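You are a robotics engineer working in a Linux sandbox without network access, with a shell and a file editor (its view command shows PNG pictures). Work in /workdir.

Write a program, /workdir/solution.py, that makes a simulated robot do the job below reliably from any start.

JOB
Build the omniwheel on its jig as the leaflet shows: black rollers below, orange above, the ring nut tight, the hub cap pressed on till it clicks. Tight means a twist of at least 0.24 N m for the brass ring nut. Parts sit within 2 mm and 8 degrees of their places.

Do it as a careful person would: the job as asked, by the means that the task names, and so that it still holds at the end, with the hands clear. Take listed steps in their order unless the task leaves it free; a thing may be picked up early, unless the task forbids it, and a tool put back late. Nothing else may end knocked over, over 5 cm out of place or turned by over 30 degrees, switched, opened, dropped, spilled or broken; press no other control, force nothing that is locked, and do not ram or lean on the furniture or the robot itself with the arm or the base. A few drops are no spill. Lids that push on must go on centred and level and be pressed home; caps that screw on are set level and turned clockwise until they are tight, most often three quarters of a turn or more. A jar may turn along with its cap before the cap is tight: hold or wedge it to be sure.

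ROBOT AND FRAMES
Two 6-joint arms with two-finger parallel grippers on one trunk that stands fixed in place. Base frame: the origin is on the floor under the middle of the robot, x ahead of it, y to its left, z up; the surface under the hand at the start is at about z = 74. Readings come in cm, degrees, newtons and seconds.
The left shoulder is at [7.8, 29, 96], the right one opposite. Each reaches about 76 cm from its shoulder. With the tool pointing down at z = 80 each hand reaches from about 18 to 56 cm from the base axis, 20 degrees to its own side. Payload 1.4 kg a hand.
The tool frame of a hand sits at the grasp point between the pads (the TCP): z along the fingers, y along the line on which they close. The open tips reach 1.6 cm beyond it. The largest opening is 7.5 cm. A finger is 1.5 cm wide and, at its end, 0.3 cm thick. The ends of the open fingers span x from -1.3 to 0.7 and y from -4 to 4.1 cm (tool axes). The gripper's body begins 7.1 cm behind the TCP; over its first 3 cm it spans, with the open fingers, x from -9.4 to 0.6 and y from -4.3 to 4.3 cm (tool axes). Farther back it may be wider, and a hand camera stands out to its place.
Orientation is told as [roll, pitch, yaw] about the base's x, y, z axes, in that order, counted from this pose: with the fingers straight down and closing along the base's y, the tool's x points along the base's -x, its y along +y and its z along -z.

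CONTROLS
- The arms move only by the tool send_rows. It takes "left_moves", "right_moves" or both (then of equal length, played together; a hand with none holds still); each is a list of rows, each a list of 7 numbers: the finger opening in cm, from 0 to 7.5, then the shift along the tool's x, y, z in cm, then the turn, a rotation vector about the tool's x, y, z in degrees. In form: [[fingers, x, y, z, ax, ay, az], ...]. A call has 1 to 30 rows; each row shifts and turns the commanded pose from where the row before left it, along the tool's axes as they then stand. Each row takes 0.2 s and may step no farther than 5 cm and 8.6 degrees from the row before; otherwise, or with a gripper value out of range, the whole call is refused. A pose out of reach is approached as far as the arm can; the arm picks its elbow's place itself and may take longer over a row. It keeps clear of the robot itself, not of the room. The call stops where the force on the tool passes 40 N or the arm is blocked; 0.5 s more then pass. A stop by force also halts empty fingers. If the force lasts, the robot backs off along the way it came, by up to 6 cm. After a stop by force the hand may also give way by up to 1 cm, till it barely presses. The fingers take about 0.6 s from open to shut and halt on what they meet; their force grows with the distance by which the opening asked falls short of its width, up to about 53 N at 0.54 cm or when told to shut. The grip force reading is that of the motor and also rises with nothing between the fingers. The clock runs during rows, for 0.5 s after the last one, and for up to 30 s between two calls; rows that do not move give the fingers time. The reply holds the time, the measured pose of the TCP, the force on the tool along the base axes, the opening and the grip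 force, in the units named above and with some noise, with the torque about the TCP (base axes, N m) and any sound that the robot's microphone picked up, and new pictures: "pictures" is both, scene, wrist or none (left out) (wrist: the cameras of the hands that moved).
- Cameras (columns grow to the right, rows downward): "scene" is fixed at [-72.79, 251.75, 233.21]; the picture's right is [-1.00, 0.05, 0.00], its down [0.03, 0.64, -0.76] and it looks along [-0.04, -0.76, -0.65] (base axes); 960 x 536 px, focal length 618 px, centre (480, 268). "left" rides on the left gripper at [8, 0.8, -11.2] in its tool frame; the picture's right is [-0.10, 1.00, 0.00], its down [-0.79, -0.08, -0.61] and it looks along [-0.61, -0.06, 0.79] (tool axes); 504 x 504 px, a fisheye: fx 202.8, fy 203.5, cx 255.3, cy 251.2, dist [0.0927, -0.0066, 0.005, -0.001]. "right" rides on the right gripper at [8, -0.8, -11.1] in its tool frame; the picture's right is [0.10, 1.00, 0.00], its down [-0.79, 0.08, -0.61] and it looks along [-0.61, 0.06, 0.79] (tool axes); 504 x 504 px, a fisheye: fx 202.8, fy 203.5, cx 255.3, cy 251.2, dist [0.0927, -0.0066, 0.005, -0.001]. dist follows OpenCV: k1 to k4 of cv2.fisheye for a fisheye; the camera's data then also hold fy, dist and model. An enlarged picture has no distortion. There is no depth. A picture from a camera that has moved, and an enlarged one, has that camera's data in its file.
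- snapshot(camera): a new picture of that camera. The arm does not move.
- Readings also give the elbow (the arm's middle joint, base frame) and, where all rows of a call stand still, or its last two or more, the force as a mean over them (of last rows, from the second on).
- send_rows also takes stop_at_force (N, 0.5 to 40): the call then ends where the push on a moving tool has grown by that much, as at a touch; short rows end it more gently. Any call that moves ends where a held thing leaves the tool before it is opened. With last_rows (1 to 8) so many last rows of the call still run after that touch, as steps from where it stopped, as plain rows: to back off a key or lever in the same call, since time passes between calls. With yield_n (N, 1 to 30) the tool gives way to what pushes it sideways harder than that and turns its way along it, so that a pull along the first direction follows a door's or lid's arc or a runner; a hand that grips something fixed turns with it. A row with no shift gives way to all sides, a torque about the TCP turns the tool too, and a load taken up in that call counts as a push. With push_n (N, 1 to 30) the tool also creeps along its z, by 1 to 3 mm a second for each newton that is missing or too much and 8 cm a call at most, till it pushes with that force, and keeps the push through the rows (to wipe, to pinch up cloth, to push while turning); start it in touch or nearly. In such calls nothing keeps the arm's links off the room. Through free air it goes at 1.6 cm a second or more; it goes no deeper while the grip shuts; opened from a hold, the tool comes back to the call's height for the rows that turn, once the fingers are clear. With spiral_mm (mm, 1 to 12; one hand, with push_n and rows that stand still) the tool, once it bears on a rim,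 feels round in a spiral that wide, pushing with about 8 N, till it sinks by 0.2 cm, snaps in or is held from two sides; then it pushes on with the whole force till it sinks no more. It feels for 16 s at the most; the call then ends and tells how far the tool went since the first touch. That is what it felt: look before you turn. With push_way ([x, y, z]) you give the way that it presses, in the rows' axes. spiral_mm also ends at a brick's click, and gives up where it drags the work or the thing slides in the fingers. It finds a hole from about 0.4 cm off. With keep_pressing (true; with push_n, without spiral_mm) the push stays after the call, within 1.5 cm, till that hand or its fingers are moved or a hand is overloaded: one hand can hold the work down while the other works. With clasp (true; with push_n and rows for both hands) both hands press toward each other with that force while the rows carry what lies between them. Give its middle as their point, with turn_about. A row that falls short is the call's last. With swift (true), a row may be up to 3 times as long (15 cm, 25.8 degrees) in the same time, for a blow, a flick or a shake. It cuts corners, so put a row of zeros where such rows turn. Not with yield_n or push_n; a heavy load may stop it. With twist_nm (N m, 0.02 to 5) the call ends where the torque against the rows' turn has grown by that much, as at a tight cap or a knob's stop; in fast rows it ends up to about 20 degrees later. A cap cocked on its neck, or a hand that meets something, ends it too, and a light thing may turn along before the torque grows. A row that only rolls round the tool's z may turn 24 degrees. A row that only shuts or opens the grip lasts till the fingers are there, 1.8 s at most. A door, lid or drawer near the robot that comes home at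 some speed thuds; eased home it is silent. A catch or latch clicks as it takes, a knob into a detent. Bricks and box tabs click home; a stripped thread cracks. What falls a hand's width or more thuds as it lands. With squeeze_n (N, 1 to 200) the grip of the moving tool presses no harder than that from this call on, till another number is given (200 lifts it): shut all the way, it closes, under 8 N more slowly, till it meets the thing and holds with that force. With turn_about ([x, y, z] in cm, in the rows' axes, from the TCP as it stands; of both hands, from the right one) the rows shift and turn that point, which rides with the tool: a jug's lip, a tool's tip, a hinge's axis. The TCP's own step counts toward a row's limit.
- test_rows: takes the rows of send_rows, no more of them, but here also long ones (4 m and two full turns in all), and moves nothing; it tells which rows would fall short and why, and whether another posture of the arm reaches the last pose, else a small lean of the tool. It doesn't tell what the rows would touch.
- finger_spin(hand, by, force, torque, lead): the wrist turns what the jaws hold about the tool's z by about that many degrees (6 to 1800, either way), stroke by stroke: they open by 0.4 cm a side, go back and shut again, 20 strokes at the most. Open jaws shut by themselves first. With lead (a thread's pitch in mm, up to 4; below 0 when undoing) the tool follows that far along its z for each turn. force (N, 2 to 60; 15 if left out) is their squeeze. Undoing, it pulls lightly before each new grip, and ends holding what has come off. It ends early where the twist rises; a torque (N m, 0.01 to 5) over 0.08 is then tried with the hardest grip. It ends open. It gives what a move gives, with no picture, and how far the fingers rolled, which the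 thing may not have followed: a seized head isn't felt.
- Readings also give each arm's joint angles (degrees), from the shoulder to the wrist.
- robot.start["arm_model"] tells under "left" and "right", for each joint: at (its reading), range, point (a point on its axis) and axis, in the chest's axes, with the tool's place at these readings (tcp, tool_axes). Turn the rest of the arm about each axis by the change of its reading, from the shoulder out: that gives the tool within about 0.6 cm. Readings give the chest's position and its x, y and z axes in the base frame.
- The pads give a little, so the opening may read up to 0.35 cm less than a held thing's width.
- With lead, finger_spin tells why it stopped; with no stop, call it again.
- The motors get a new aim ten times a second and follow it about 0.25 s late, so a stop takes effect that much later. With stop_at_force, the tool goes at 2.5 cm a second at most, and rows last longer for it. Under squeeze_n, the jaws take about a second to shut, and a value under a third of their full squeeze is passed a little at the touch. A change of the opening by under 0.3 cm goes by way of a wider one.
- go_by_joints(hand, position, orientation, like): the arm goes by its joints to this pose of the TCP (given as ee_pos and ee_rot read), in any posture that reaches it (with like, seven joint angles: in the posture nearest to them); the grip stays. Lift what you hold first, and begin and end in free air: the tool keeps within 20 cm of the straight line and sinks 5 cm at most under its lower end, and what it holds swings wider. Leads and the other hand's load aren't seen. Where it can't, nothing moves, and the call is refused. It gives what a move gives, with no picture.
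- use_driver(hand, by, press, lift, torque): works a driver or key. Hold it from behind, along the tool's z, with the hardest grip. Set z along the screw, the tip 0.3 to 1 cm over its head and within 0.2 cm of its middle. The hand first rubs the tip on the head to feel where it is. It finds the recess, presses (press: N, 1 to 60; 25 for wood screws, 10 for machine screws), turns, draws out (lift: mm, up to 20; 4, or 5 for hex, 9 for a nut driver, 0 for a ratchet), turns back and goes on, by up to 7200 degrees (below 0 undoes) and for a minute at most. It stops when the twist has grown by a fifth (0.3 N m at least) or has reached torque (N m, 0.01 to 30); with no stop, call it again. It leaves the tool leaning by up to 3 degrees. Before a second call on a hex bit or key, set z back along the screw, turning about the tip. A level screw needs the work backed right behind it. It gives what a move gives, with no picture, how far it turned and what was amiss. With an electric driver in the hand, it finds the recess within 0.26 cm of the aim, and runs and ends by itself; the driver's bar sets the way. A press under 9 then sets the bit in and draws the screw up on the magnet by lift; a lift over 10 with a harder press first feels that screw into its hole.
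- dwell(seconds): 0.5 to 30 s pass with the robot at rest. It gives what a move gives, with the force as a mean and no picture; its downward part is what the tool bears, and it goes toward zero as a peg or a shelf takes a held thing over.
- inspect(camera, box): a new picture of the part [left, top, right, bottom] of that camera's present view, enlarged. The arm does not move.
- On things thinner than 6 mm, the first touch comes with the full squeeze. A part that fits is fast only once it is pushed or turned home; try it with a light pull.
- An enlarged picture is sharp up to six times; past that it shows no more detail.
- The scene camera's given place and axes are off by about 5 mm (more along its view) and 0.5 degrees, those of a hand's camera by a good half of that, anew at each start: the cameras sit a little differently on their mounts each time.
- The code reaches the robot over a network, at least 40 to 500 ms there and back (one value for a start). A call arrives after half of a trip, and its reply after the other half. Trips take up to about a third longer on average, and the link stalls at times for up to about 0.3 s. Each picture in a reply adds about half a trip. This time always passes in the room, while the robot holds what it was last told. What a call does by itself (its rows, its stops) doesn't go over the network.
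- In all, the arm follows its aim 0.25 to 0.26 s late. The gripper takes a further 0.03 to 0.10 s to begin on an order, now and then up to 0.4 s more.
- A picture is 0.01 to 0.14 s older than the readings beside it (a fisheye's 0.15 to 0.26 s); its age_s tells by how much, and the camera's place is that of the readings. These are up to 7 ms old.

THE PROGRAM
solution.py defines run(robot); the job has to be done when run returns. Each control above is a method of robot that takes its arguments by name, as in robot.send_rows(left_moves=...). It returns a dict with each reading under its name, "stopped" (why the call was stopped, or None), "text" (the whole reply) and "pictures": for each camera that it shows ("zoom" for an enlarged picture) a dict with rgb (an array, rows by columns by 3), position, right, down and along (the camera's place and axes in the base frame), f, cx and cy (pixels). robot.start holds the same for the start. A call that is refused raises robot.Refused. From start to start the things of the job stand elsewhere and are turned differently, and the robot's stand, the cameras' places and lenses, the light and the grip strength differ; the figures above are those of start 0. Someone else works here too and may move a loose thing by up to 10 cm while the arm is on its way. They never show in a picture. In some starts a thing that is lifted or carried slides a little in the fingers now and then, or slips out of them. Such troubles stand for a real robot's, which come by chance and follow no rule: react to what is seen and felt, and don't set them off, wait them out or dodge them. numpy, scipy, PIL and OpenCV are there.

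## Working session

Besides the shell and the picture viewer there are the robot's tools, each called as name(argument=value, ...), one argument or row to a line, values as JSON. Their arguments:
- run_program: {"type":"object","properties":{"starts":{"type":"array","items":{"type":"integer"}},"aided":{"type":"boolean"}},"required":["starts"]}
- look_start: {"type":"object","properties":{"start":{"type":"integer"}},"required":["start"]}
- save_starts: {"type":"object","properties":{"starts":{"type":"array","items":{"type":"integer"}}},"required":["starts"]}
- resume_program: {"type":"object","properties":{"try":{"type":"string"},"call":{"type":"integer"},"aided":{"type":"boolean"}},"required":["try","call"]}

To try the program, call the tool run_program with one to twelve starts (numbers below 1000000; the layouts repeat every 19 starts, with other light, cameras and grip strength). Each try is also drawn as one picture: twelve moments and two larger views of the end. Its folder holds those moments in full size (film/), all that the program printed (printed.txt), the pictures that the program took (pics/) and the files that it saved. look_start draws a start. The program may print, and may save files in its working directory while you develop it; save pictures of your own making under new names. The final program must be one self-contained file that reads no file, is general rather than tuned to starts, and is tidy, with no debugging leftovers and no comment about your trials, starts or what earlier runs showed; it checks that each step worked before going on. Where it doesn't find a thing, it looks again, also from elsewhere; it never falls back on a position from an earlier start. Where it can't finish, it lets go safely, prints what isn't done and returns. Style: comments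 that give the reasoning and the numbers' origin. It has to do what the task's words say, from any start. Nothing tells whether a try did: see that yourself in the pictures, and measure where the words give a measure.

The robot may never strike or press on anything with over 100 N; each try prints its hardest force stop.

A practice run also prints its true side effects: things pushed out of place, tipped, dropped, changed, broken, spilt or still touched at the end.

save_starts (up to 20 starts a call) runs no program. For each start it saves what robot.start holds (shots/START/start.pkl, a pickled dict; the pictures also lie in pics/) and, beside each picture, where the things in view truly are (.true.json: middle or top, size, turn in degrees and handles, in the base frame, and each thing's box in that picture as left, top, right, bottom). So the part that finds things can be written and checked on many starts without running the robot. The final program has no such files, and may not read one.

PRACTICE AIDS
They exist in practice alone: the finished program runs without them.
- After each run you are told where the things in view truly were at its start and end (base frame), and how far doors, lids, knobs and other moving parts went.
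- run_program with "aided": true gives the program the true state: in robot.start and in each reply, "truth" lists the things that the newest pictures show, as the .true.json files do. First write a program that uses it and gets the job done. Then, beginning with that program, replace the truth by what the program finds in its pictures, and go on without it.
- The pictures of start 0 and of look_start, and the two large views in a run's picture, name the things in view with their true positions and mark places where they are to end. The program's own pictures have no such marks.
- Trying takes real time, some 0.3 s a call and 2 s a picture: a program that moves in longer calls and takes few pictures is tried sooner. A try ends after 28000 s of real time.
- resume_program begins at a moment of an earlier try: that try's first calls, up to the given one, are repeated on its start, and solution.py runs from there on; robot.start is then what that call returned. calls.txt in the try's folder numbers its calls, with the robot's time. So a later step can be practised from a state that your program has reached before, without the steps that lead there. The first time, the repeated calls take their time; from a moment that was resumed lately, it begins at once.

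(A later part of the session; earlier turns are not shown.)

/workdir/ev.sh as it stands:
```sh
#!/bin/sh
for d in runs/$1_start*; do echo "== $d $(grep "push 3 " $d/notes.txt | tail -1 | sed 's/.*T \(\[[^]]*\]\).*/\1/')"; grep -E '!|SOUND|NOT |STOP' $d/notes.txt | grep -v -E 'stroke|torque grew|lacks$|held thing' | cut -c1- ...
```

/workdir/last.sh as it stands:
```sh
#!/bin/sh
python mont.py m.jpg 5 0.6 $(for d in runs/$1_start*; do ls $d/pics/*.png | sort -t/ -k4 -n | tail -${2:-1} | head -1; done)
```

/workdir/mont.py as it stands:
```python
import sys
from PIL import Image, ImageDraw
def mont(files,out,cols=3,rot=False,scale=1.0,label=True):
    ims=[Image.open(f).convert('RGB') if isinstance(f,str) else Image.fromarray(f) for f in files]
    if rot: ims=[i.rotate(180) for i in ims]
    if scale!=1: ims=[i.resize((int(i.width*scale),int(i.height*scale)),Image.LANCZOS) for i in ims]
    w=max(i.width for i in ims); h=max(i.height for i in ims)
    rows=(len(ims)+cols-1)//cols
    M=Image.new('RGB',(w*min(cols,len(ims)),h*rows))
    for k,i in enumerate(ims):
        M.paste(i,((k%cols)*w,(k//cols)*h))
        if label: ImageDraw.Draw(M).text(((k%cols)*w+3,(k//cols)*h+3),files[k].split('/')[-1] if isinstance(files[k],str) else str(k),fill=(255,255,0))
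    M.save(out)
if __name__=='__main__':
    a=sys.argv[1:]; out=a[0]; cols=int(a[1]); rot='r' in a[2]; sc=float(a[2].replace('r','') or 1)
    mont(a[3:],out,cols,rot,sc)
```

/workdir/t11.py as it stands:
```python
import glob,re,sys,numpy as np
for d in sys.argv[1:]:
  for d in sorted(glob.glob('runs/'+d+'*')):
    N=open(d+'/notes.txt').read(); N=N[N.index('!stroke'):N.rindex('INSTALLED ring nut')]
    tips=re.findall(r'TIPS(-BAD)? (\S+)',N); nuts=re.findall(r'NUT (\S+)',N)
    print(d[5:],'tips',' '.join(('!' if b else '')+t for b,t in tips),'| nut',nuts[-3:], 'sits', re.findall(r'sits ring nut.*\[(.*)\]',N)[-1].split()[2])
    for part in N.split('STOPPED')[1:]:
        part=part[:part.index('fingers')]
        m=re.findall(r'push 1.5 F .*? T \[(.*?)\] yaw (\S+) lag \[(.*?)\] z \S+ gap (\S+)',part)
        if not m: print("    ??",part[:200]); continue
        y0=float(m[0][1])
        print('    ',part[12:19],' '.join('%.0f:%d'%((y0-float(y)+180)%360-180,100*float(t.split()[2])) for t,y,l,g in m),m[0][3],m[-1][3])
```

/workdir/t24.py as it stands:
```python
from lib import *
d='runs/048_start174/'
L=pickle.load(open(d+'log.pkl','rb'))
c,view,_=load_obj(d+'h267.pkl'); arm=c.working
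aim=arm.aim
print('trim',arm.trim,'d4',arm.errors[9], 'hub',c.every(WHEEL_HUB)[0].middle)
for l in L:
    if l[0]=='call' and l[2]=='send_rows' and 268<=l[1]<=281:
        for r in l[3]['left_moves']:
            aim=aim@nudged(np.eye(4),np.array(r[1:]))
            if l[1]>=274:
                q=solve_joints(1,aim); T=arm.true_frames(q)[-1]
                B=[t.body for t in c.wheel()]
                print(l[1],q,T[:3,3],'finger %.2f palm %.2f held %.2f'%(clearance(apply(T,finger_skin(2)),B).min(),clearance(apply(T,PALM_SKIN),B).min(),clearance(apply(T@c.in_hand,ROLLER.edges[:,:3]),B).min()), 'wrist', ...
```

run_program(
  starts=[171,174,177,178,179,180,181,182,183,185,186,187],
)

```text
start 171: the program ran to its end; ended at 1395 s after 721 calls; force stops 0; side effects: none; picture: runs/049_start171/film.png
truly, at the start (base frame, cm): wheel hub middle [60.4, 8.2, 78.2], turned -154.0 degrees; grey lower disc middle [74.6, 32.0, 74.6], turned -1.0 degrees; white middle disc middle [60.3, 24.7, 75.1], turned 103.0 degrees; blue top disc middle [60.0, -1.3, 75.3], turned -87.0 degrees; black barrel roller middle [35.8, 6.2, 75.0], turned 169.0 degrees; black barrel roller middle [59.1, 36.0, 75.0], turned -117.0 degrees; black barrel roller middle [52.9, 11.5, 75.8], turned -1.0 degrees; black barrel roller middle [58.8, 15.4, 75.0], turned 119.0 degrees; black barrel roller middle [46.3, -0.6, 75.0], turned -13.0 degrees; black barrel roller middle [57.5, 41.9, 75.0], turned -35.0 degrees; orange barrel roller middle [51.3, -28.9, 75.0], turned 74.0 degrees; orange barrel roller middle [57.0, -17.2, 75.0], turned -19.0 degrees; orange barrel roller middle [33.8, -14.8, 75.0], turned -138.0 degrees; orange barrel roller middle [59.0, -27.6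, 75.0], turned 57.0 degrees; orange barrel roller middle [38.8, 10.9, 75.0], turned -120.0 degrees; brass ring nut middle [50.1, -19.3, 74.4], turned -64.0 degrees
truly, at the end (base frame, cm): wheel hub middle [48.0, 10.0, 80.6], turned -152.0 degrees; grey lower disc middle [48.0, 10.0, 77.7], turned -33.0 degrees; white middle disc middle [48.0, 10.0, 79.5], turned 87.0 degrees; blue top disc middle [48.0, 10.0, 81.8], turned -93.0 degrees; black barrel roller middle [48.3, 13.9, 78.2], turned 176.0 degrees; black barrel roller middle [51.5, 11.8, 78.2], turned 116.0 degrees; black barrel roller middle [44.5, 8.2, 78.2], turned -64.0 degrees; black barrel roller middle [51.3, 7.8, 78.2], turned -124.0 degrees; black barrel roller middle [44.6, 12.1, 78.2], turned 57.0 degrees; black barrel roller middle [47.8, 6.0, 78.2], turned -4.0 degrees; orange barrel roller middle [52.0, 9.7, 80.4], turned -93.0 degrees; orange barrel roller middle [49.7, 6.4, 80.4], turned 27.0 degrees; orange barrel roller middle [46.3, 13.6, 80.4], turned 26.0 degrees; orange barrel roller middle [45.8, 6.7, 80.4], turned 147.0 degrees; orange barrel roller middle [50.2, 13.3, 80.4], turned 147.0 degrees; orange barrel roller middle [44.0, 10.3, 80.4], turned -94.0 degrees
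The omniwheel is built: all parts sit, the ring nut is tight and the hub cap is on.

start 174: the program ran to its end; ended at 1678 s after 845 calls; force stops 0; side effects: none; picture: runs/049_start174/film.png
truly, at the start (base frame, cm): wheel hub middle [61.0, 13.0, 78.2], turned -123.0 degrees; grey lower disc middle [69.4, 39.4, 74.6], turned 130.0 degrees; white middle disc middle [61.0, 22.8, 75.1], turned -98.0 degrees; blue top disc middle [37.5, -25.2, 75.3], turned 18.0 degrees; black barrel roller middle [48.7, 5.2, 75.8], turned 129.0 degrees; black barrel roller middle [40.9, 27.5, 75.4], turned -37.0 degrees; black barrel roller middle [52.4, 9.9, 75.8], turned -154.0 degrees; black barrel roller middle [29.7, 30.8, 75.0], turned -28.0 degrees; black barrel roller middle [41.2, 33.1, 75.1], turned -177.0 degrees; black barrel roller middle [63.1, 2.4, 75.0], turned 100.0 degrees; orange barrel roller middle [67.3, 9.5, 75.0], turned 68.0 degrees; orange barrel roller middle [57.7, 3.6, 75.0], turned 15.0 degrees; orange barrel roller middle [35.9, 7.9, 75.0], turned 116.0 degrees; orange barrel roller middle [66.3, -3.8, 75.0], turned -28.0 degrees; orange barrel roller middle [36.6, -15.4, 75.0], turned -121.0 degrees; orange barrel roller middle [39.8, -2.7, 75.0], turned 149.0 degrees
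truly, at the end (base frame, cm): wheel hub middle [48.0, 10.0, 80.6], turned -92.0 degrees; grey lower disc middle [48.0, 10.0, 77.7], turned 147.0 degrees; white middle disc middle [48.0, 10.0, 79.5], turned -152.0 degrees; blue top disc middle [48.0, 10.0, 81.8], turned 88.0 degrees; black barrel roller middle [47.8, 6.0, 78.2], turned 177.0 degrees; black barrel roller middle [44.5, 8.2, 78.2], turned 117.0 degrees; black barrel roller middle [44.7, 12.2, 78.2], turned -123.0 degrees; black barrel roller middle [48.2, 13.9, 78.2], turned 177.0 degrees; black barrel roller middle [51.3, 7.8, 78.2], turned 57.0 degrees; orange barrel roller middle [50.2, 13.3, 80.4], turned -33.0 degrees; orange barrel roller middle [46.2, 13.5, 80.4], turned 27.0 degrees; orange barrel roller middle [44.0, 10.2, 80.4], turned 87.0 degrees; orange barrel roller middle [52.0, 9.7, 80.4], turned 87.0 degrees; orange barrel roller middle [49.8, 6.4, 80.4], turned -153.0 degrees; orange barrel roller middle [45.8, 6.6, 80.4], turned 147.0 degrees; brass ring nut middle [48.0, 10.0, 83.5], turned 56.0 degrees
The omniwheel is built: all parts sit, the ring nut is tight and the hub cap is on.

start 177: the program ran to its end; ended at 1357 s after 768 calls; force stops 0; side effects: none; picture: runs/049_start177/film.png
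truly, at the start (base frame, cm): wheel hub middle [54.7, -33.8, 78.2], turned 177.0 degrees; grey lower disc middle [67.7, 21.4, 74.6], turned 89.0 degrees; white middle disc middle [64.0, 6.1, 75.1], turned -83.0 degrees; blue top disc middle [59.3, -14.4, 75.3], turned -59.0 degrees; black barrel roller middle [39.6, -9.7, 75.0], turned -122.0 degrees; black barrel roller middle [52.4, -3.5, 75.8], turned 151.0 degrees; black barrel roller middle [69.5, -6.3, 75.0], turned 71.0 degrees; black barrel roller middle [36.4, -0.9, 75.0], turned 144.0 degrees; black barrel roller middle [48.6, -9.8, 75.8], turned -50.0 degrees; black barrel roller middle [27.4, 13.0, 75.0], turned -152.0 degrees; orange barrel roller middle [42.8, 5.0, 75.0], turned -74.0 degrees; orange barrel roller middle [40.1, -15.0, 75.0], turned -17.0 degrees; orange barrel roller middle [61.6, -29.3, 75.0], turned -168.0 degrees; orange barrel roller middle [27.5, 0.4, 75.0], turned 90.0 degrees; orange barrel roller middle [34.7, -23.8, 75.0], turned -149.0 degrees; orange barrel roller middle [58.5, -24.7, 75.0], turned -15.0 degrees
truly, at the end (base frame, cm): wheel hub middle [48.0, -5.0, 80.6], turned -92.0 degrees; grey lower disc middle [48.0, -5.0, 77.7], turned 27.0 degrees; white middle disc middle [48.0, -5.0, 79.5], turned -93.0 degrees; blue top disc middle [48.0, -5.0, 81.8], turned -33.0 degrees; black barrel roller middle [47.8, -9.0, 78.2], turned 177.0 degrees; black barrel roller middle [48.3, -1.0, 78.2], turned 178.0 degrees; black barrel roller middle [51.4, -7.2, 78.2], turned 57.0 degrees; black barrel roller middle [44.7, -2.8, 78.2], turned 57.0 degrees; black barrel roller middle [44.5, -6.8, 78.2], turned 117.0 degrees; orange barrel roller middle [44.0, -4.7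, 80.4], turned -94.0 degrees; orange barrel roller middle [45.8, -8.3, 80.4], turned -33.0 degrees; orange barrel roller middle [52.0, -5.3, 80.4], turned -93.0 degrees; orange barrel roller middle [46.3, -1.4, 80.4], turned -153.0 degrees; orange barrel roller middle [49.8, -8.6, 80.4], turned -153.0 degrees; orange barrel roller middle [50.3, -1.7, 80.4], turned -33.0 degrees; brass ring nut middle [48.0, -5.0, 83.5], turned -10.0 degrees
The omniwheel is built: all parts sit, the ring nut is tight and the hub cap is on.

start 178: the program ran to its end; ended at 1343 s after 770 calls; force stops 0; side effects: none; picture: runs/049_start178/film.png
truly, at the start (base frame, cm): wheel hub middle [38.5, 22.1, 78.2], turned 79.0 degrees; grey lower disc middle [74.8, 28.8, 74.6], turned 168.0 degrees; white middle disc middle [61.5, 16.5, 75.1], turned -90.0 degrees; blue top disc middle [65.9, -9.1, 75.3], turned 103.0 degrees; black barrel roller middle [55.9, 25.8, 75.0], turned 136.0 degrees; black barrel roller middle [63.0, 1.3, 75.0], turned -29.0 degrees; black barrel roller middle [36.7, 29.5, 75.0], turned 41.0 degrees; black barrel roller middle [61.5, 27.3, 75.0], turned 161.0 degrees; black barrel roller middle [63.8, 5.9, 75.0], turned 16.0 degrees; black barrel roller middle [41.1, -4.4, 75.0], turned 1.0 degrees; orange barrel roller middle [51.4, -34.7, 75.0], turned 163.0 degrees; orange barrel roller middle [33.7, -8.2, 75.0], turned 161.0 degrees; orange barrel roller middle [53.1, 12.0, 75.0], turned -26.0 degrees; orange barrel roller middle [43.7, 13.0, 75.0], turned -174.0 degrees; orange barrel roller middle [36.8, 9.8, 75.0], turned 136.0 degrees; orange barrel roller middle [56.9, -20.7, 75.0], turned 44.0 degrees
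truly, at the end (base frame, cm): wheel hub middle [48.0, 5.0, 80.6], turned 88.0 degrees; grey lower disc middle [48.0, 5.0, 77.7], turned 87.0 degrees; white middle disc middle [48.0, 5.0, 79.5], turned -93.0 degrees; blue top disc middle [48.0, 5.0, 81.8], turned 147.0 degrees; black barrel roller middle [44.4, 3.1, 78.2], turned 117.0 degrees; black barrel roller middle [51.3, 2.8, 78.2], turned 57.0 degrees; black barrel roller middle [44.7, 7.1, 78.2], turned 57.0 degrees; black barrel roller middle [51.5, 6.8, 78.2], turned 117.0 degrees; black barrel roller middle [48.1, 9.0, 78.2], turned -3.0 degrees; black barrel roller middle [47.8, 1.0, 78.2], turned -3.0 degrees; orange barrel roller middle [49.8, 1.4, 80.4], turned -153.0 degrees; orange barrel roller middle [45.8, 1.7, 80.4], turned 147.0 degrees; orange barrel roller middle [52.0, 4.8, 80.4], turned -93.0 degrees; orange barrel roller middle [46.2, 8.5, 80.4], turned -153.0 degrees; orange barrel roller middle [44.0, 5.2, 80.4], turned 87.0 degrees; orange barrel roller middle [50.2, 8.4, 80.4], turned 147.0 degrees
The omniwheel is built: all parts sit, the ring nut is tight and the hub cap is on.

start 179: the program ran to its end; ended at 1460 s after 713 calls; force stops 0; side effects: none; picture: runs/049_start179/film.png
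truly, at the start (base frame, cm): wheel hub middle [57.1, 8.7, 78.2], turned -46.0 degrees; grey lower disc middle [67.4, 36.3, 74.6], turned 2.0 degrees; white middle disc middle [67.5, 13.3, 75.1], turned -102.0 degrees; blue top disc middle [64.2, -2.4, 75.3], turned 145.0 degrees; black barrel roller middle [38.2, 17.9, 75.0], turned -59.0 degrees; black barrel roller middle [41.7, 37.7, 75.0], turned -11.0 degrees; black barrel roller middle [53.8, -4.6, 75.0], turned -29.0 degrees; black barrel roller middle [47.2, 9.6, 75.8], turned 82.0 degrees; black barrel roller middle [31.5, 28.8, 75.0], turned 53.0 degrees; black barrel roller middle [37.8, 3.6, 75.0], turned 95.0 degrees; orange barrel roller middle [43.5, -3.3, 75.0], turned -131.0 degrees; orange barrel roller middle [57.7, -36.9, 75.0], turned -95.0 degrees; orange barrel roller middle [35.3, -5.9, 75.0], turned 18.0 degrees; orange barrel roller middle [33.6, -18.3, 75.0], turned 158.0 degrees; orange barrel roller middle [30.3, 7.5, 75.0], turned 39.0 degrees; orange barrel roller middle [34.8, -24.1, 75.0], turned -83.0 degrees
truly, at the end (base frame, cm): wheel hub middle [48.0, 5.0, 80.6], turned -92.0 degrees; grey lower disc middle [48.0, 5.0, 77.7], turned -93.0 degrees; white middle disc middle [48.0, 5.0, 79.5], turned -94.0 degrees; blue top disc middle [48.0, 5.0, 81.8], turned 146.0 degrees; black barrel roller middle [47.8, 1.0, 78.2], turned -3.0 degrees; black barrel roller middle [51.3, 2.8, 78.2], turned 57.0 degrees; black barrel roller middle [44.5, 3.1, 78.2], turned 117.0 degrees; black barrel roller middle [44.7, 7.2, 78.2], turned -123.0 degrees; orange barrel roller middle [49.8, 1.4, 80.4], turned -153.0 degrees; orange barrel roller middle [52.0, 4.7, 80.4], turned 86.0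 degrees; orange barrel roller middle [45.8, 1.7, 80.4], turned -34.0 degrees; orange barrel roller middle [50.3, 8.3, 80.4], turned 147.0 degrees; orange barrel roller middle [44.0, 5.3, 80.4], turned -94.0 degrees; orange barrel roller middle [46.3, 8.6, 80.4], turned 26.0 degrees; brass ring nut middle [48.0, 5.0, 83.5], turned 162.0 degrees; red hub cap middle [48.0, 5.0, 84.9], turned -94.0 degrees
The omniwheel is built: all parts sit, the ring nut is tight and the hub cap is on.

start 180: the program ran to its end; ended at 1528 s after 719 calls; force stops 0; side effects: none; picture: runs/049_start180/film.png
truly, at the start (base frame, cm): wheel hub middle [37.7, 11.8, 78.2], turned -112.0 degrees; grey lower disc middle [66.5, 34.3, 74.6], turned 90.0 degrees; white middle disc middle [58.7, 22.6, 75.1], turned 3.0 degrees; blue top disc middle [59.5, 2.8, 75.3], turned -113.0 degrees; black barrel roller middle [68.4, 26.2, 75.0], turned 49.0 degrees; black barrel roller middle [61.8, 13.3, 75.0], turned -73.0 degrees; black barrel roller middle [57.5, 38.0, 75.0], turned -137.0 degrees; black barrel roller middle [69.5, 5.9, 75.0], turned 142.0 degrees; black barrel roller middle [35.2, 3.5, 75.0], turned -157.0 degrees; black barrel roller middle [28.7, 24.5, 75.0], turned 104.0 degrees; orange barrel roller middle [31.9, 13.2, 75.0], turned 81.0 degrees; orange barrel roller middle [51.5, -22.7, 75.0], turned -145.0 degrees; orange barrel roller middle [74.1, -17.4, 75.0], turned 132.0 degrees; orange barrel roller middle [70.6, 17.5, 75.0], turned 79.0 degrees; orange barrel roller middle [62.1, -9.0, 75.0], turned 120.0 degrees; orange barrel roller middle [37.9, -2.7, 75.0], turned -154.0 degrees
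truly, at the end (base frame, cm): grey lower disc middle [48.0, 10.0, 77.7], turned 87.0 degrees; white middle disc middle [48.0, 10.0, 79.5], turned -32.0 degrees; blue top disc middle [48.0, 10.0, 81.8], turned -92.0 degrees; black barrel roller middle [51.4, 7.9, 78.2], turned 58.0 degrees; black barrel roller middle [47.9, 6.0, 78.2], turned -2.0 degrees; black barrel roller middle [44.5, 8.1, 78.2], turned 117.0 degrees; black barrel roller middle [51.5, 11.8, 78.2], turned 117.0 degrees; black barrel roller middle [48.2, 14.0, 78.2], turned 178.0 degrees; black barrel roller middle [44.6, 12.1, 78.2], turned -123.0 degrees; orange barrel roller middle [46.1, 13.5, 80.4], turned -152.0 degrees; orange barrel roller middle [50.1, 13.4, 80.4], turned -32.0 degrees; orange barrel roller middle [52.0, 9.8, 80.4], turned -92.0 degrees; orange barrel roller middle [49.9, 6.5, 80.4], turned 28.0 degrees; orange barrel roller middle [45.9, 6.6, 80.4], turned 148.0 degrees; orange barrel roller middle [44.0, 10.1, 80.4], turned 88.0 degrees; brass ring nut middle [48.0, 10.0, 83.5], turned -119.0 degrees
The omniwheel is built: all parts sit, the ring nut is tight and the hub cap is on.

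start 181: the program ran to its end; ended at 1333 s after 751 calls; force stops 0; side effects: none; picture: runs/049_start181/film.png
truly, at the start (base frame, cm): wheel hub middle [55.7, -22.5, 78.2], turned 12.0 degrees; grey lower disc middle [60.3, 22.2, 74.6], turned -75.0 degrees; white middle disc middle [28.6, 3.2, 75.1], turned 77.0 degrees; blue top disc middle [66.8, -0.4, 75.3], turned -118.0 degrees; black barrel roller middle [37.1, 19.4, 75.0], turned 61.0 degrees; black barrel roller middle [71.2, 21.6, 75.0], turned -32.0 degrees; black barrel roller middle [36.5, 24.7, 75.0], turned 99.0 degrees; black barrel roller middle [41.1, 31.2, 75.0], turned 32.0 degrees; black barrel roller middle [59.6, 5.6, 75.0], turned 106.0 degrees; black barrel roller middle [71.5, 33.9, 75.0], turned 158.0 degrees; orange barrel roller middle [38.2, 6.8, 75.0], turned -65.0 degrees; orange barrel roller middle [31.1, -11.2, 75.0], turned -62.0 degrees; orange barrel roller middle [59.8, -16.9, 75.0], turned 70.0 degrees; orange barrel roller middle [60.0, 10.0, 75.0], turned -85.0 degrees; orange barrel roller middle [36.2, 12.7, 75.0], turned 91.0 degrees; orange barrel roller middle [58.7, -11.9, 75.0], turned -26.0 degrees
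truly, at the end (base frame, cm): wheel hub middle [48.0, 10.0, 80.6], turned 88.0 degrees; grey lower disc middle [48.0, 10.0, 77.7], turned -93.0 degrees; white middle disc middle [48.0, 10.0, 79.5], turned 87.0 degrees; blue top disc middle [48.0, 10.0, 81.8], turned -93.0 degrees; black barrel roller middle [47.9, 6.0, 78.2], turned -3.0 degrees; black barrel roller middle [51.6, 11.8, 78.2], turned -62.0 degrees; black barrel roller middle [44.6, 12.1, 78.2], turned -123.0 degrees; black barrel roller middle [48.1, 13.9, 78.2], turned -3.0 degrees; black barrel roller middle [44.5, 8.1, 78.2], turned 118.0 degrees; black barrel roller middle [51.4, 7.8, 78.2], turned -123.0 degrees; orange barrel roller middle [44.0, 10.2, 80.4], turned -93.0 degrees; orange barrel roller middle [45.8, 6.7, 80.4], turned 147.0 degrees; orange barrel roller middle [49.7, 6.4, 80.4], turned 27.0 degrees; orange barrel roller middle [50.1, 13.4, 80.4], turned -33.0 degrees; orange barrel roller middle [46.1, 13.5, 80.4], turned -153.0 degrees; orange barrel roller middle [52.0, 9.8, 80.4], turned -93.0 degrees
The omniwheel is built: all parts sit, the ring nut is tight and the hub cap is on.

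start 182: the program ran to its end; ended at 1491 s after 771 calls; force stops 0; side effects: none; picture: runs/049_start182/film.png
truly, at the start (base frame, cm): wheel hub middle [39.2, 18.3, 78.2], turned 170.0 degrees; grey lower disc middle [64.6, 34.4, 74.6], turned -86.0 degrees; white middle disc middle [60.3, 19.3, 75.1], turned -86.0 degrees; blue top disc middle [58.7, -3.7, 75.3], turned -179.0 degrees; black barrel roller middle [55.7, 37.8, 75.0], turned -110.0 degrees; black barrel roller middle [70.1, 11.4, 75.0], turned -47.0 degrees; black barrel roller middle [47.0, 14.0, 75.8], turned 28.0 degrees; black barrel roller middle [39.0, 41.5, 75.0], turned 88.0 degrees; black barrel roller middle [56.0, 31.2, 75.0], turned -139.0 degrees; black barrel roller middle [64.5, 9.0, 75.0], turned -100.0 degrees; orange barrel roller middle [68.7, -3.0, 75.0], turned 41.0 degrees; orange barrel roller middle [37.7, -10.6, 75.0], turned 159.0 degrees; orange barrel roller middle [62.0, -27.8, 75.0], turned 173.0 degrees; orange barrel roller middle [55.4, -21.9, 75.0], turned 102.0 degrees; orange barrel roller middle [58.3, 8.9, 75.0], turned -133.0 degrees; orange barrel roller middle [60.1, -12.9, 75.0], turned -90.0 degrees
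truly, at the end (base frame, cm): grey lower disc middle [48.0, 10.0, 77.7], turned -94.0 degrees; white middle disc middle [48.0, 10.0, 79.5], turned -93.0 degrees; blue top disc middle [48.0, 10.0, 81.8], turned -153.0 degrees; black barrel roller middle [51.5, 11.8, 78.2], turned -64.0 degrees; black barrel roller middle [47.8, 6.0, 78.2], turned -4.0 degrees; black barrel roller middle [44.7, 12.1, 78.2], turned 56.0 degrees; black barrel roller middle [48.2, 14.0, 78.2], turned 177.0 degrees; black barrel roller middle [44.5, 8.2, 78.2], turned -63.0 degrees; orange barrel roller middle [52.0, 9.7, 80.4], turned 87.0 degrees; orange barrel roller middle [44.0, 10.2, 80.4], turned -93.0 degrees; orange barrel roller middle [45.8, 6.6, 80.4], turned 147.0 degrees; orange barrel roller middle [49.8, 6.4, 80.3], turned -153.0 degrees; orange barrel roller middle [46.2, 13.6, 80.4], turned -153.0 degrees; orange barrel roller middle [50.2, 13.3, 80.4], turned -33.0 degrees; brass ring nut middle [48.0, 10.0, 83.5], turned 108.0 degrees; red hub cap middle [48.0, 10.0, 84.9], turned 104.0 degrees
The omniwheel is built: all parts sit, the ring nut is tight and the hub cap is on.

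start 183: the program ran to its end; ended at 1542 s after 892 calls; force stops 0; side effects: none; picture: runs/049_start183/film.png
truly, at the start (base frame, cm): wheel hub middle [37.5, 15.1, 78.2], turned -14.0 degrees; grey lower disc middle [71.2, 33.6, 74.6], turned 165.0 degrees; white middle disc middle [67.4, 16.8, 75.1], turned -87.0 degrees; blue top disc middle [71.3, -4.0, 75.3], turned 151.0 degrees; black barrel roller middle [45.9, 7.8, 75.0], turned 157.0 degrees; black barrel roller middle [51.7, -4.5, 75.0], turned 39.0 degrees; black barrel roller middle [69.1, 7.4, 75.0], turned -35.0 degrees; black barrel roller middle [43.4, 14.8, 75.0], turned -89.0 degrees; black barrel roller middle [59.5, -3.1, 75.0], turned -162.0 degrees; black barrel roller middle [40.5, 23.1, 75.0], turned 40.0 degrees; orange barrel roller middle [45.5, -0.7, 75.0], turned -54.0 degrees; orange barrel roller middle [65.6, -20.6, 75.0], turned -80.0 degrees; orange barrel roller middle [44.1, -15.3, 75.0], turned -68.0 degrees; orange barrel roller middle [47.9, -32.0, 75.0], turned 12.0 degrees; orange barrel roller middle [56.7, -30.6, 75.0], turned 54.0 degrees; orange barrel roller middle [38.5, -18.8, 75.0], turned -99.0 degrees
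truly, at the end (base frame, cm): grey lower disc middle [53.0, 5.0, 77.7], turned 145.0 degrees; white middle disc middle [53.0, 5.0, 79.5], turned -95.0 degrees; blue top disc middle [53.0, 5.0, 81.8], turned 145.0 degrees; black barrel roller middle [49.4, 3.3, 78.2], turned 116.0 degrees; black barrel roller middle [49.7, 7.3, 78.2], turned 56.0 degrees; black barrel roller middle [56.3, 2.8, 78.2], turned 55.0 degrees; black barrel roller middle [56.6, 6.7, 78.2], turned 115.0 degrees; black barrel roller middle [52.7, 1.0, 78.2], turned -4.0 degrees; orange barrel roller middle [49.0, 5.4, 80.4], turned -95.0 degrees; orange barrel roller middle [57.0, 4.7, 80.4], turned -95.0 degrees; orange barrel roller middle [51.4, 8.6, 80.4], turned 25.0 degrees; orange barrel roller middle [54.8, 1.4, 80.4], turned 26.0 degrees; orange barrel roller middle [55.3, 8.2, 80.4], turned 145.0 degrees; orange barrel roller middle [50.7, 1.7, 80.4], turned -35.0 degrees; brass ring nut middle [53.0, 5.0, 83.5], turned -150.0 degrees; red hub cap middle [53.0, 5.0, 84.9], turned 117.0 degrees
The omniwheel is built: all parts sit, the ring nut is tight and the hub cap is on.

start 185: the program ran to its end; ended at 1314 s after 735 calls; force stops 0; side effects: none; picture: runs/049_start185/film.png
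truly, at the start (base frame, cm): wheel hub middle [62.7, -23.7, 78.2], turned -18.0 degrees; grey lower disc middle [65.0, 39.6, 74.6], turned 107.0 degrees; white middle disc middle [65.3, 14.1, 75.1], turned -76.0 degrees; blue top disc middle [63.1, -1.8, 75.3], turned -28.0 degrees; black barrel roller middle [47.6, 39.7, 75.0], turned -43.0 degrees; black barrel roller middle [45.1, 31.9, 75.4], turned -73.0 degrees; black barrel roller middle [39.0, 10.8, 75.0], turned 172.0 degrees; black barrel roller middle [55.2, 18.9, 75.0], turned -138.0 degrees; black barrel roller middle [39.3, 19.8, 75.0], turned -55.0 degrees; black barrel roller middle [33.2, 18.0, 75.0], turned -140.0 degrees; orange barrel roller middle [53.2, 2.6, 75.0], turned -14.0 degrees; orange barrel roller middle [34.1, -18.6, 75.0], turned 49.0 degrees; orange barrel roller middle [57.3, -12.1, 75.0], turned -85.0 degrees; orange barrel roller middle [32.9, 11.2, 75.0], turned -115.0 degrees; orange barrel roller middle [33.2, -10.5, 75.0], turned -17.0 degrees; orange barrel roller middle [53.0, -22.4, 75.0], turned 160.0 degrees
truly, at the end (base frame, cm): wheel hub middle [48.0, 10.0, 80.6], turned 28.0 degrees; grey lower disc middle [48.0, 10.0, 77.7], turned 86.0 degrees; white middle disc middle [48.0, 10.0, 79.5], turned -94.0 degrees; blue top disc middle [48.0, 10.0, 81.8], turned -34.0 degrees; black barrel roller middle [47.7, 6.0, 78.2], turned 175.0 degrees; black barrel roller middle [48.3, 13.9, 78.2], turned 176.0 degrees; black barrel roller middle [44.4, 8.3, 78.2], turned -65.0 degrees; black barrel roller middle [44.7, 12.2, 78.2], turned -125.0 degrees; orange barrel roller middle [52.0, 9.7, 80.4], turned -94.0 degrees; orange barrel roller middle [49.7, 6.4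, 80.4], turned 26.0 degrees; orange barrel roller middle [50.2, 13.3, 80.4], turned -34.0 degrees; orange barrel roller middle [44.0, 10.3, 80.4], turned 86.0 degrees; orange barrel roller middle [45.7, 6.7, 80.4], turned -34.0 degrees; orange barrel roller middle [46.3, 13.6, 80.4], turned -154.0 degrees; brass ring nut middle [48.0, 10.0, 83.5], turned -84.0 degrees; red hub cap middle [48.0, 10.0, 84.9], turned 137.0 degrees
The omniwheel is built: all parts sit, the ring nut is tight and the hub cap is on.

start 186: the program ran to its end; ended at 1486 s after 815 calls; force stops 0; side effects: none; picture: runs/049_start186/film.png
truly, at the start (base frame, cm): wheel hub middle [33.6, 23.0, 78.2], turned -96.0 degrees; grey lower disc middle [65.9, 34.4, 74.6], turned 71.0 degrees; white middle disc middle [65.9, 18.9, 75.1], turned -161.0 degrees; blue top disc middle [59.4, -12.5, 75.3], turned 47.0 degrees; black barrel roller middle [30.0, 29.1, 75.0], turned 142.0 degrees; black barrel roller middle [54.9, 12.8, 75.0], turned -31.0 degrees; black barrel roller middle [38.8, 32.2, 75.0], turned 99.0 degrees; black barrel roller middle [36.5, 3.8, 75.0], turned -17.0 degrees; black barrel roller middle [31.4, 4.2, 75.0], turned 10.0 degrees; orange barrel roller middle [52.2, -32.6, 75.0], turned 103.0 degrees; orange barrel roller middle [59.7, -23.9, 75.0], turned 115.0 degrees; orange barrel roller middle [57.2, 7.3, 75.0], turned 121.0 degrees; orange barrel roller middle [54.1, -23.0, 75.0], turned 20.0 degrees; orange barrel roller middle [26.7, -3.4, 75.9], turned -91.0 degrees; orange barrel roller middle [38.7, 9.4, 75.0], turned 66.0 degrees; brass ring nut middle [26.5, -2.1, 74.4], turned 178.0 degrees
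truly, at the end (base frame, cm): grey lower disc middle [48.0, 5.0, 77.7], turned 30.0 degrees; white middle disc middle [48.0, 5.0, 79.5], turned 150.0 degrees; blue top disc middle [48.0, 5.0, 81.8], turned 90.0 degrees; black barrel roller middle [44.6, 3.0, 78.2], turned 120.0 degrees; black barrel roller middle [51.4, 7.0, 78.2], turned -60.0 degrees; black barrel roller middle [51.5, 3.0, 78.2], turned -120.0 degrees; black barrel roller middle [48.0, 1.0, 78.2], turned -1.0 degrees; black barrel roller middle [44.5, 6.9, 78.2], turned -120.0 degrees; orange barrel roller middle [46.0, 1.5, 80.4], turned 150.0 degrees; orange barrel roller middle [49.9, 8.5, 80.4], turned 150.0 degrees; orange barrel roller middle [52.0, 5.0, 80.4], turned 90.0 degrees; orange barrel roller middle [46.0, 8.4, 80.4], turned 30.0 degrees; orange barrel roller middle [50.0, 1.5, 80.4], turned -150.0 degrees; orange barrel roller middle [44.0, 5.0, 80.4], turned 90.0 degrees; brass ring nut middle [48.0, 5.0, 83.5], turned 76.0 degrees; red hub cap middle [48.0, 5.0, 84.9], turned 30.0 degrees
The omniwheel is built: all parts sit, the ring nut is tight and the hub cap is on.

start 187: the program ran to its end; ended at 1297 s after 752 calls; force stops 0; side effects: none; picture: runs/049_start187/film.png
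truly, at the start (base frame, cm): wheel hub middle [47.1, -7.4, 78.2], turned 74.0 degrees; grey lower disc middle [62.4, 27.6, 74.6], turned 155.0 degrees; white middle disc middle [65.2, 12.9, 75.1], turned -23.0 degrees; blue top disc middle [65.3, -10.2, 75.3], turned 84.0 degrees; black barrel roller middle [55.2, 9.5, 75.0], turned -40.0 degrees; black barrel roller middle [32.6, 2.8, 75.0], turned 25.0 degrees; black barrel roller middle [42.8, 9.8, 75.0], turned -62.0 degrees; black barrel roller middle [36.9, 15.5, 75.0], turned -48.0 degrees; black barrel roller middle [30.9, 23.4, 75.0], turned -125.0 degrees; black barrel roller middle [38.9, 27.3, 75.0], turned -18.0 degrees; orange barrel roller middle [30.1, -9.8, 75.0], turned 108.0 degrees; orange barrel roller middle [65.6, 1.7, 75.0], turned 96.0 degrees; orange barrel roller middle [51.1, -30.9, 75.0], turned -156.0 degrees; orange barrel roller middle [57.3, -12.2, 75.0], turned 94.0 degrees; orange barrel roller middle [43.6, -0.4, 75.8], turned -28.0 degrees; orange barrel roller middle [56.1, -6.6, 75.0], turned 48.0 degrees
truly, at the end (base frame, cm): wheel hub middle [48.0, 0.0, 80.6], turned 88.0 degrees; grey lower disc middle [48.0, 0.0, 77.7], turned 88.0 degrees; white middle disc middle [48.0, 0.0, 79.5], turned -32.0 degrees; blue top disc middle [48.0, 0.0, 81.8], turned 88.0 degrees; black barrel roller middle [51.4, -2.1, 78.2], turned -122.0 degrees; black barrel roller middle [47.9, -4.0, 78.2], turned -2.0 degrees; black barrel roller middle [44.5, -1.9, 78.2], turned -62.0 degrees; black barrel roller middle [44.7, 2.1, 78.2], turned 58.0 degrees; orange barrel roller middle [45.9, -3.4, 80.4], turned 147.0 degrees; orange barrel roller middle [50.1, 3.3, 80.4], turned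 148.0 degrees; orange barrel roller middle [49.9, -3.6, 80.4], turned -152.0 degrees; orange barrel roller middle [46.2, 3.5, 80.4], turned 27.0 degrees; orange barrel roller middle [44.0, 0.2, 80.4], turned -92.0 degrees; orange barrel roller middle [52.0, -0.2, 80.4], turned 88.0 degrees; brass ring nut middle [48.0, 0.0, 83.5], turned -130.0 degrees; red hub cap middle [48.0, 0.0, 84.9], turned 134.0 degrees
The omniwheel is built: all parts sit, the ring nut is tight and the hub cap is on.
```

```bash
cd /workdir && ./ev.sh 049; ./last.sh 049; for s in 171 174 177 178 179 180 181 182 183 185 186 187; do python t11.py 049_start$s | cut -c1-260 | tail -3; done
```

```text
== runs/049_start171 
[138 212] !SLIPPED [69.07 28.4 90.58] 0.22;[330 565] !SLIPPED [44.63 12.26 89.34] 3.71;[713 1380] SOUND heard snap;
== runs/049_start174 
[107 169] !survey lacks black roller;[192 332] !nopick;[837 1662] SOUND heard snap;
== runs/049_start177 
[294 459] !lineup none;[296 463] !lineup none;[296 463] !NOT INSERTED;[760 1342] SOUND heard snap;
== runs/049_start178 
[197 289] !nopick;[260 391] !lineup none;[264 398] !NOT INSERTED;[762 1329] SOUND heard snap;
== runs/049_start179 
[544 1052] !SLIPPED [ 50.69 -14.65 81.6 ] 0.66;[705 1442] SOUND heard snap;
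== runs/049_start180 
[711 1512] SOUND heard snap;
== runs/049_start181 
[484 785] !NOT INSERTED;[743 1320] SOUND heard snap;
== runs/049_start182 
[396 695] !nopick;[763 1475] SOUND heard snap;
== runs/049_start183 
[177 266] !NOT INSERTED;[407 646] !lineup none;[486 774] !nopick;[884 1528] SOUND heard snap;
== runs/049_start185 
[343 536] !nopick;[489 787] !lineup none;[512 821] !doubt orange roller 5 0.14 0.28 [-0.01 0.04 0.39 0.1 -0.85 0.59];[512 821] !right_wheel;[519 833] !doubt orange roller 5 0.13 0.3 [ 0.11 -0.09 0.45 0.01 9.66 4.16];[519 833] NOT SEATED orange roller;[727 1299] SOUND heard snap;
== runs/049_start186 
[195 298] !NOT INSERTED;[807 1471] SOUND heard snap;
== runs/049_start187 
[290 446] !lineup none;[392 612] !lineup none;[744 1281] SOUND heard snap;
trim [0.19 0.   0.29] d4 0.5126628873722732 hub [47.79  9.34 80.61]
274 [ 7.98 80.94 26.62 87.99 52.7  -7.05] [47.09 13.97 79.34] finger 0.04 palm 1.50 held -0.31 wrist [58.24 21.99 98.52]
274 [ 7.98 80.94 26.62 87.99 52.7  -7.05] [47.09 13.97 79.34] finger 0.04 palm 1.50 held -0.31 wrist [58.24 21.99 98.52]
274 [ 7.8  80.62 26.21 87.8  52.41 -6.97] [47.44 13.99 79.69] finger 0.17 palm 1.50 held 0.03 wrist [58.25 22.16 98.99]
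275 [ 7.54 78.4  27.9  87.37 52.24 -6.74] [47.67 14.11 80.81] finger 0.50 palm 1.50 held 0.59 wrist [ 58.12  22.42 100.23]
275 [ 7.54 77.8  26.27 88.03 52.24 -6.73] [48.15 14.06 81.81] finger 1.25 palm 1.50 held 1.49 wrist [ 58.09  22.42 101.47]
275 [ 7.55 75.72 26.39 87.97 52.24 -6.72] [48.62 14.01 83.3 ] finger 1.49 palm 1.50 held 1.49 wrist [ 57.87  22.44 103.28]
275 [ 7.55 75.72 26.39 87.97 52.24 -6.72] [48.62 14.01 83.3 ] finger 1.49 palm 1.50 held 1.49 wrist [ 57.87  22.44 103.28]
275 [ 7.55 73.04 26.33 88.   52.24 -6.73] [49.17 13.95 85.33] finger 1.49 palm 1.50 held 1.49 wrist [ 57.48  22.48 105.67]
275 [ 9.45 71.23 26.39 87.97 53.87 -4.03] [48.98 12.69 86.54] finger 1.49 palm 1.50 held 1.31 wrist [ 56.96  20.8  107.23]
275 [12.46 70.88 26.3  88.02 56.45  0.22] [48.2  10.77 86.62] finger 0.73 palm 1.50 held 0.03 wrist [ 56.43  18.1  107.58]
275 [15.46 70.8  26.34 88.   59.    4.45] [47.32  8.9  86.45] finger -0.41 palm 1.50 held 0.42 wrist [ 55.83  15.44 107.63]
275 [18.37 71.18 26.36 87.98 61.49  8.57] [46.33  7.15 85.94] finger 0.50 palm 1.50 held 1.17 wrist [ 55.19  12.86 107.29]
275 [20.24 70.92 27.62 88.   63.09 11.21] [45.37  6.15 85.6 ] finger 1.14 palm 1.50 held 1.49 wrist [ 54.68  11.23 106.96]
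275 [21.46 69.73 30.85 88.01 64.13 12.93] [44.15  5.74 85.4 ] finger 1.23 palm 1.50 held 1.49 wrist [ 54.21  10.22 106.58]
275 [23.67 68.22 35.13 88.   66.01 16.06] [42.27  4.95 85.07] finger 1.49 palm 1.50 held 1.50 wrist [ 53.3    8.42 106.01]
275 [26.19 66.82 38.83 88.   68.17 19.62] [40.4   4.08 84.83] finger 1.50 palm 1.50 held 1.50 wrist [ 52.16   6.44 105.59]
275 [28.86 65.6  43.   86.33 70.45 23.39] [38.77  3.12 84.06] finger 1.49 palm 1.50 held 1.50 wrist [ 50.83   4.42 104.8 ]
275 [31.66 64.58 46.89 83.62 72.84 27.33] [37.42  2.01 83.03] finger 1.49 palm 1.50 held 1.50 wrist [ 49.33   2.4  103.96]
275 [32.97 65.18 49.88 80.09 73.94 29.19] [36.79  1.52 81.12] finger 1.49 palm 1.49 held 1.50 wrist [ 48.61   1.49 102.14]
275 [34.59 65.76 52.72 76.77 75.31 31.46] [35.97  0.96 79.3 ] finger 1.49 palm 1.49 held 1.50 wrist [ 47.65   0.41 100.43]
275 [37.51 65.14 55.83 74.44 77.8  35.6 ] [34.49  0.01 78.29] finger 1.50 palm 1.50 held 1.50 wrist [45.84 -1.46 99.62]
275 [37.51 65.14 55.83 74.44 77.8  35.6 ] [34.49  0.01 78.29] finger 1.50 palm 1.50 held 1.50 wrist [45.84 -1.46 99.62]
275 [37.53 66.14 56.21 73.06 77.8  35.61] [34.49  0.   77.3 ] finger 1.44 palm 1.49 held 1.50 wrist [45.83 -1.46 98.63]
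276 [37.57 66.41 56.32 72.78 77.82 35.63] [34.44  0.01 77.04] finger 1.46 palm 1.49 held 1.50 wrist [45.81 -1.49 98.36]
276 [37.62 66.73 56.33 72.54 77.86 35.65] [34.4   0.01 76.78] finger 1.49 palm 1.49 held 1.50 wrist [45.79 -1.53 98.08]
276 [37.66 67.   56.43 72.27 77.89 35.67] [34.35  0.02 76.53] finger 1.35 palm 1.49 held 1.50 wrist [45.77 -1.55 97.82]
276 [37.7  67.28 56.5  71.97 77.94 35.69] [34.32  0.03 76.26] finger 1.35 palm 1.29 held 1.50 wrist [45.74 -1.57 97.55]
276 [37.73 67.56 56.56 71.69 78.   35.7 ] [34.29  0.04 76.01] finger 1.37 palm 1.04 held 1.50 wrist [45.72 -1.59 97.29]
276 [37.76 67.84 56.63 71.41 78.05 35.7 ] [34.26  0.06 75.75] finger 1.36 palm 0.78 held 1.50 wrist [45.71 -1.6  97.03]
276 [37.79 68.14 56.68 71.12 78.1  35.71] [34.23  0.08 75.49] finger 1.38 palm 0.75 held 1.50 wrist [45.68 -1.62 96.76]
276 [37.79 68.14 56.68 71.12 78.1  35.71] [34.23  0.08 75.49] finger 1.38 palm 0.75 held 1.50 wrist [45.68 -1.62 96.76]
276 [37.65 67.58 56.44 71.39 77.8  35.62] [34.43 -0.05 76.  ] finger 1.38 palm 1.03 held 1.50 wrist [45.78 -1.54 97.33]
277 [37.65 67.58 56.44 71.39 77.8  35.62] [34.43 -0.05 76.  ] finger 1.38 palm 1.03 held 1.50 wrist [45.78 -1.54 97.33]
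277 [37.65 67.58 56.44 71.39 77.8  35.62] [34.43 -0.05 76.  ] finger 1.38 palm 1.03 held 1.50 wrist [45.78 -1.54 97.33]
278 [37.65 67.17 55.97 71.85 77.63 35.44] [34.59 -0.21 76.47] finger 1.50 palm 1.49 held 1.50 wrist [45.83 -1.58 97.86]
278 [37.65 66.77 55.53 72.28 77.46 35.27] [34.72 -0.36 76.94] finger 1.50 palm 1.49 held 1.50 wrist [45.87 -1.62 98.38]
278 [37.65 66.38 55.02 72.75 77.3  35.07] [34.87 -0.51 77.42] finger 1.50 palm 1.50 held 1.50 wrist [45.91 -1.65 98.92]
278 [37.63 66.05 54.45 73.36 77.19 34.92] [35.   -0.61 77.9 ] finger 1.50 palm 1.50 held 1.50 wrist [45.97 -1.68 99.44]
278 [37.5  66.   53.38 74.5  77.22 34.8 ] [35.17 -0.61 78.4 ] finger 1.50 palm 1.49 held 1.50 wrist [46.14 -1.67 99.93]
278 [37.5  66.   53.38 74.5  77.22 34.8 ] [35.17 -0.61 78.4 ] finger 1.50 palm 1.49 held 1.50 wrist [46.14 -1.67 99.93]
278 [37.69 66.39 53.66 74.22 77.1  35.05] [34.93 -0.66 78.03] finger 1.50 palm 1.50 held 1.50 wrist [46.03 -1.79 99.49]
279 [37.85 65.45 53.85 75.29 77.   35.11] [34.68 -0.66 78.81] finger 1.50 palm 1.50 held 1.50 wrist [ 45.88  -1.86 100.2 ]
279 [37.85 65.45 53.85 75.29 77.   35.11] [34.68 -0.66 78.81] finger 1.50 palm 1.50 held 1.50 wrist [ 45.88  -1.86 100.2 ]
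279 [34.43 63.5  53.6  73.33 75.27 27.9 ] [37.31  0.5  80.04] finger 1.49 palm 1.49 held 1.50 wrist [ 47.48   0.68 101.96]
279 [31.02 61.58 53.31 71.42 73.56 20.71] [39.92  1.87 81.33] finger 1.49 palm 1.50 held 1.50 wrist [ 48.86   3.32 103.72]
279 [27.79 59.49 52.29 70.63 71.93 13.92] [42.38  3.37 83.14] finger 1.49 palm 1.50 held 1.50 wrist [ 49.97   5.91 105.92]
279 [25.1  57.59 49.56 72.02 70.59  8.26] [44.41  4.78 85.65] finger 1.49 palm 1.50 held 1.50 wrist [ 50.74   8.12 108.71]
279 [22.64 56.32 45.91 73.95 69.35  3.07] [46.22  6.18 88.11] finger 1.50 palm 1.50 held 1.50 wrist [ 51.3   10.19 111.37]
279 [19.35 54.8  47.48 69.94 67.69 -3.85] [48.59  8.22 88.49] finger 1.50 palm 1.50 held 1.50 wrist [ 51.88  12.98 111.94]
279 [ 16.4   53.35  52.14  63.15  66.19 -10.08] [50.65 10.21 87.55] finger 1.50 palm 1.50 held 1.50 wrist [ 52.21  15.51 111.08]
281 [16.52 54.13 51.61 63.65 66.32 -9.89] [50.52 10.17 87.15] finger 1.50 palm 1.50 held 1.50 wrist [ 52.38  15.36 110.67]
281 [16.53 54.12 51.62 63.64 66.33 -9.88] [50.52 10.16 87.15] finger 1.50 palm 1.50 held 1.50 wrist [ 52.38  15.36 110.68]
281 [19.65 53.72 50.5  64.85 73.35 -6.58] [50.07  9.32 87.48] finger 1.50 palm 1.50 held 1.50 wrist [ 51.53  12.83 111.5 ]
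281 [23.03 53.37 49.56 65.81 80.91 -3.  ] [49.65  8.44 87.84] finger 1.50 palm 1.50 held 1.50 wrist [ 50.46  10.16 112.18]
281 [26.42 52.97 50.4  65.03 88.5   0.59] [49.25  7.56 87.68] finger 1.50 palm 1.50 held 1.50 wrist [ 49.23   7.55 112.13]
281 [29.8  52.61 51.53 63.93 96.08  4.18] [48.88  6.67 87.57] finger 1.50 palm 1.50 held 1.50 wrist [ 47.85   5.03 111.91]
281 [ 33.17  52.25  53.14  62.34 103.64   7.74] [48.52  5.75 87.46] finger 1.50 palm 1.50 held 1.50 wrist [ 46.33   2.62 111.48]
281 [ 36.42  52.13  55.74  59.56 110.9   11.18] [48.17  4.8  86.9 ] finger 1.50 palm 1.50 held 1.50 wrist [ 44.75   0.39 110.42]
049_start171 tips 1.37 1.05 1.18 1.29 1.02 1.02 0.94 0.81 0.64 0.58 0.41 0.34 | nut ['0.21', '0.14', '0.01'] sits -0.07
     row 5 ( 0:-4 1:8 3:17 4:26 6:41 7:32 9:46 11:47 13:35 15:35 17:53 18:60 3.19 3.14
049_start174 tips 1.23 1.23 1.11 1.12 0.94 0.94 0.9 0.77 0.8 0.49 0.5 | nut ['0.3', '0.21', '0.05'] sits -0.03
     row 7 ( 0:1 2:16 3:28 4:33 6:33 8:38 9:41 11:56 3.2 3.2
049_start177 tips 1.29 1.28 1.26 0.93 0.91 1.06 0.9 0.8 0.68 0.73 0.49 0.44 | nut ['0.21', '0.14', '0.04'] sits -0.05
     row 26  0:1 1:14 2:23 4:28 6:36 8:43 3.15 3.15
     row 3 ( 0:-2 2:10 2:23 3:36 5:41 7:52 9:50 10:67 3.16 3.15
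049_start178 tips 1.36 1.19 1.11 1.05 0.95 0.86 0.56 0.88 0.7 0.6 0.39 0.41 | nut ['0.19', '0.12', '0.03'] sits -0.02
     row 17  0:-1 1:14 2:19 4:24 6:35 7:39 9:28 11:37 13:38 15:44 17:46 18:69 3.25 3.25
049_start179 tips 1.33 1.37 1.05 0.84 1.19 0.84 0.61 0.76 0.72 0.44 0.47 0.49 | nut ['0.16', '0.1', '-0.01'] sits -0.01
     row 4 ( 0:-2 1:17 3:34 5:30 6:23 8:27 10:25 12:41 14:37 16:41 18:55 3.17 3.17
049_start180 tips 1.19 1.3 1.06 1.06 1.04 0.82 0.89 0.84 0.68 0.65 0.45 0.48 | nut ['0.16', '0.1', '0.02'] sits -0.03
     row 3 ( 0:-8 1:14 1:19 4:26 5:23 7:31 9:37 11:38 13:38 14:40 16:45 18:51 19:51 21:55 3.17 3.14
049_start181 tips 1.33 1.16 1.18 1.06 1.11 0.98 0.87 0.67 0.68 0.64 0.53 0.5 | nut ['0.21', '0.12', '0.02'] sits -0.02
     row 4 ( 0:1 1:26 2:22 4:23 6:31 8:25 10:30 11:35 14:46 15:37 17:43 19:61 3.2 3.14
049_start182 tips 1.36 1.34 1.26 1.01 1.04 0.97 0.75 0.85 0.78 0.6 0.43 0.42 | nut ['0.21', '0.12', '0.01'] sits -0.02
     row 25  0:0 1:21 3:23 5:31 6:31 8:30 3.15 3.13
     row 3 ( 0:2 1:8 2:25 3:31 5:47 7:38 9:42 10:53 12:54 14:57 3.16 3.12
049_start183 tips 1.0 1.11 1.11 1.28 1.17 1.21 0.73 0.87 0.9 0.77 0.93 0.46 0.37 0.63 0.69 0.66 0.65 | nut ['0.15', '0.05', '-0.02'] sits -0.03
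     row 18  0:3 2:13 3:27 5:24 7:28 9:28 11:31 12:37 14:37 16:39 18:43 20:51 22:52 23:60 3.14 3.14
049_start185 tips 1.09 1.33 1.13 1.08 0.98 0.93 0.77 0.65 0.74 0.45 0.39 | nut ['0.29', '0.19', '0.06'] sits -0.03
     row 9 ( 0:-3 1:12 2:30 4:34 5:51 7:53 9:45 11:56 3.27 3.27
049_start186 tips 1.03 1.32 1.21 0.96 1.07 0.84 0.82 0.62 0.74 0.84 0.58 0.51 | nut ['0.2', '0.14', '0.04'] sits -0.02
     row 13  0:-1 1:22 3:24 4:28 6:34 8:37 10:38 11:44 13:51 15:47 17:60 3.15 3.15
049_start187 tips 1.45 0.78 1.03 0.81 1.36 0.91 1.17 0.99 1.06 0.9 0.57 0.54 0.41 0.5 0.65 0.43 0.45 | nut ['0.08', '-0.0', '-0.05'] sits -0.05
     row 3 ( 0:-4 2:4 3:10 4:26 6:33 8:40 10:39 11:40 13:50 15:56 3.24 3.24
```

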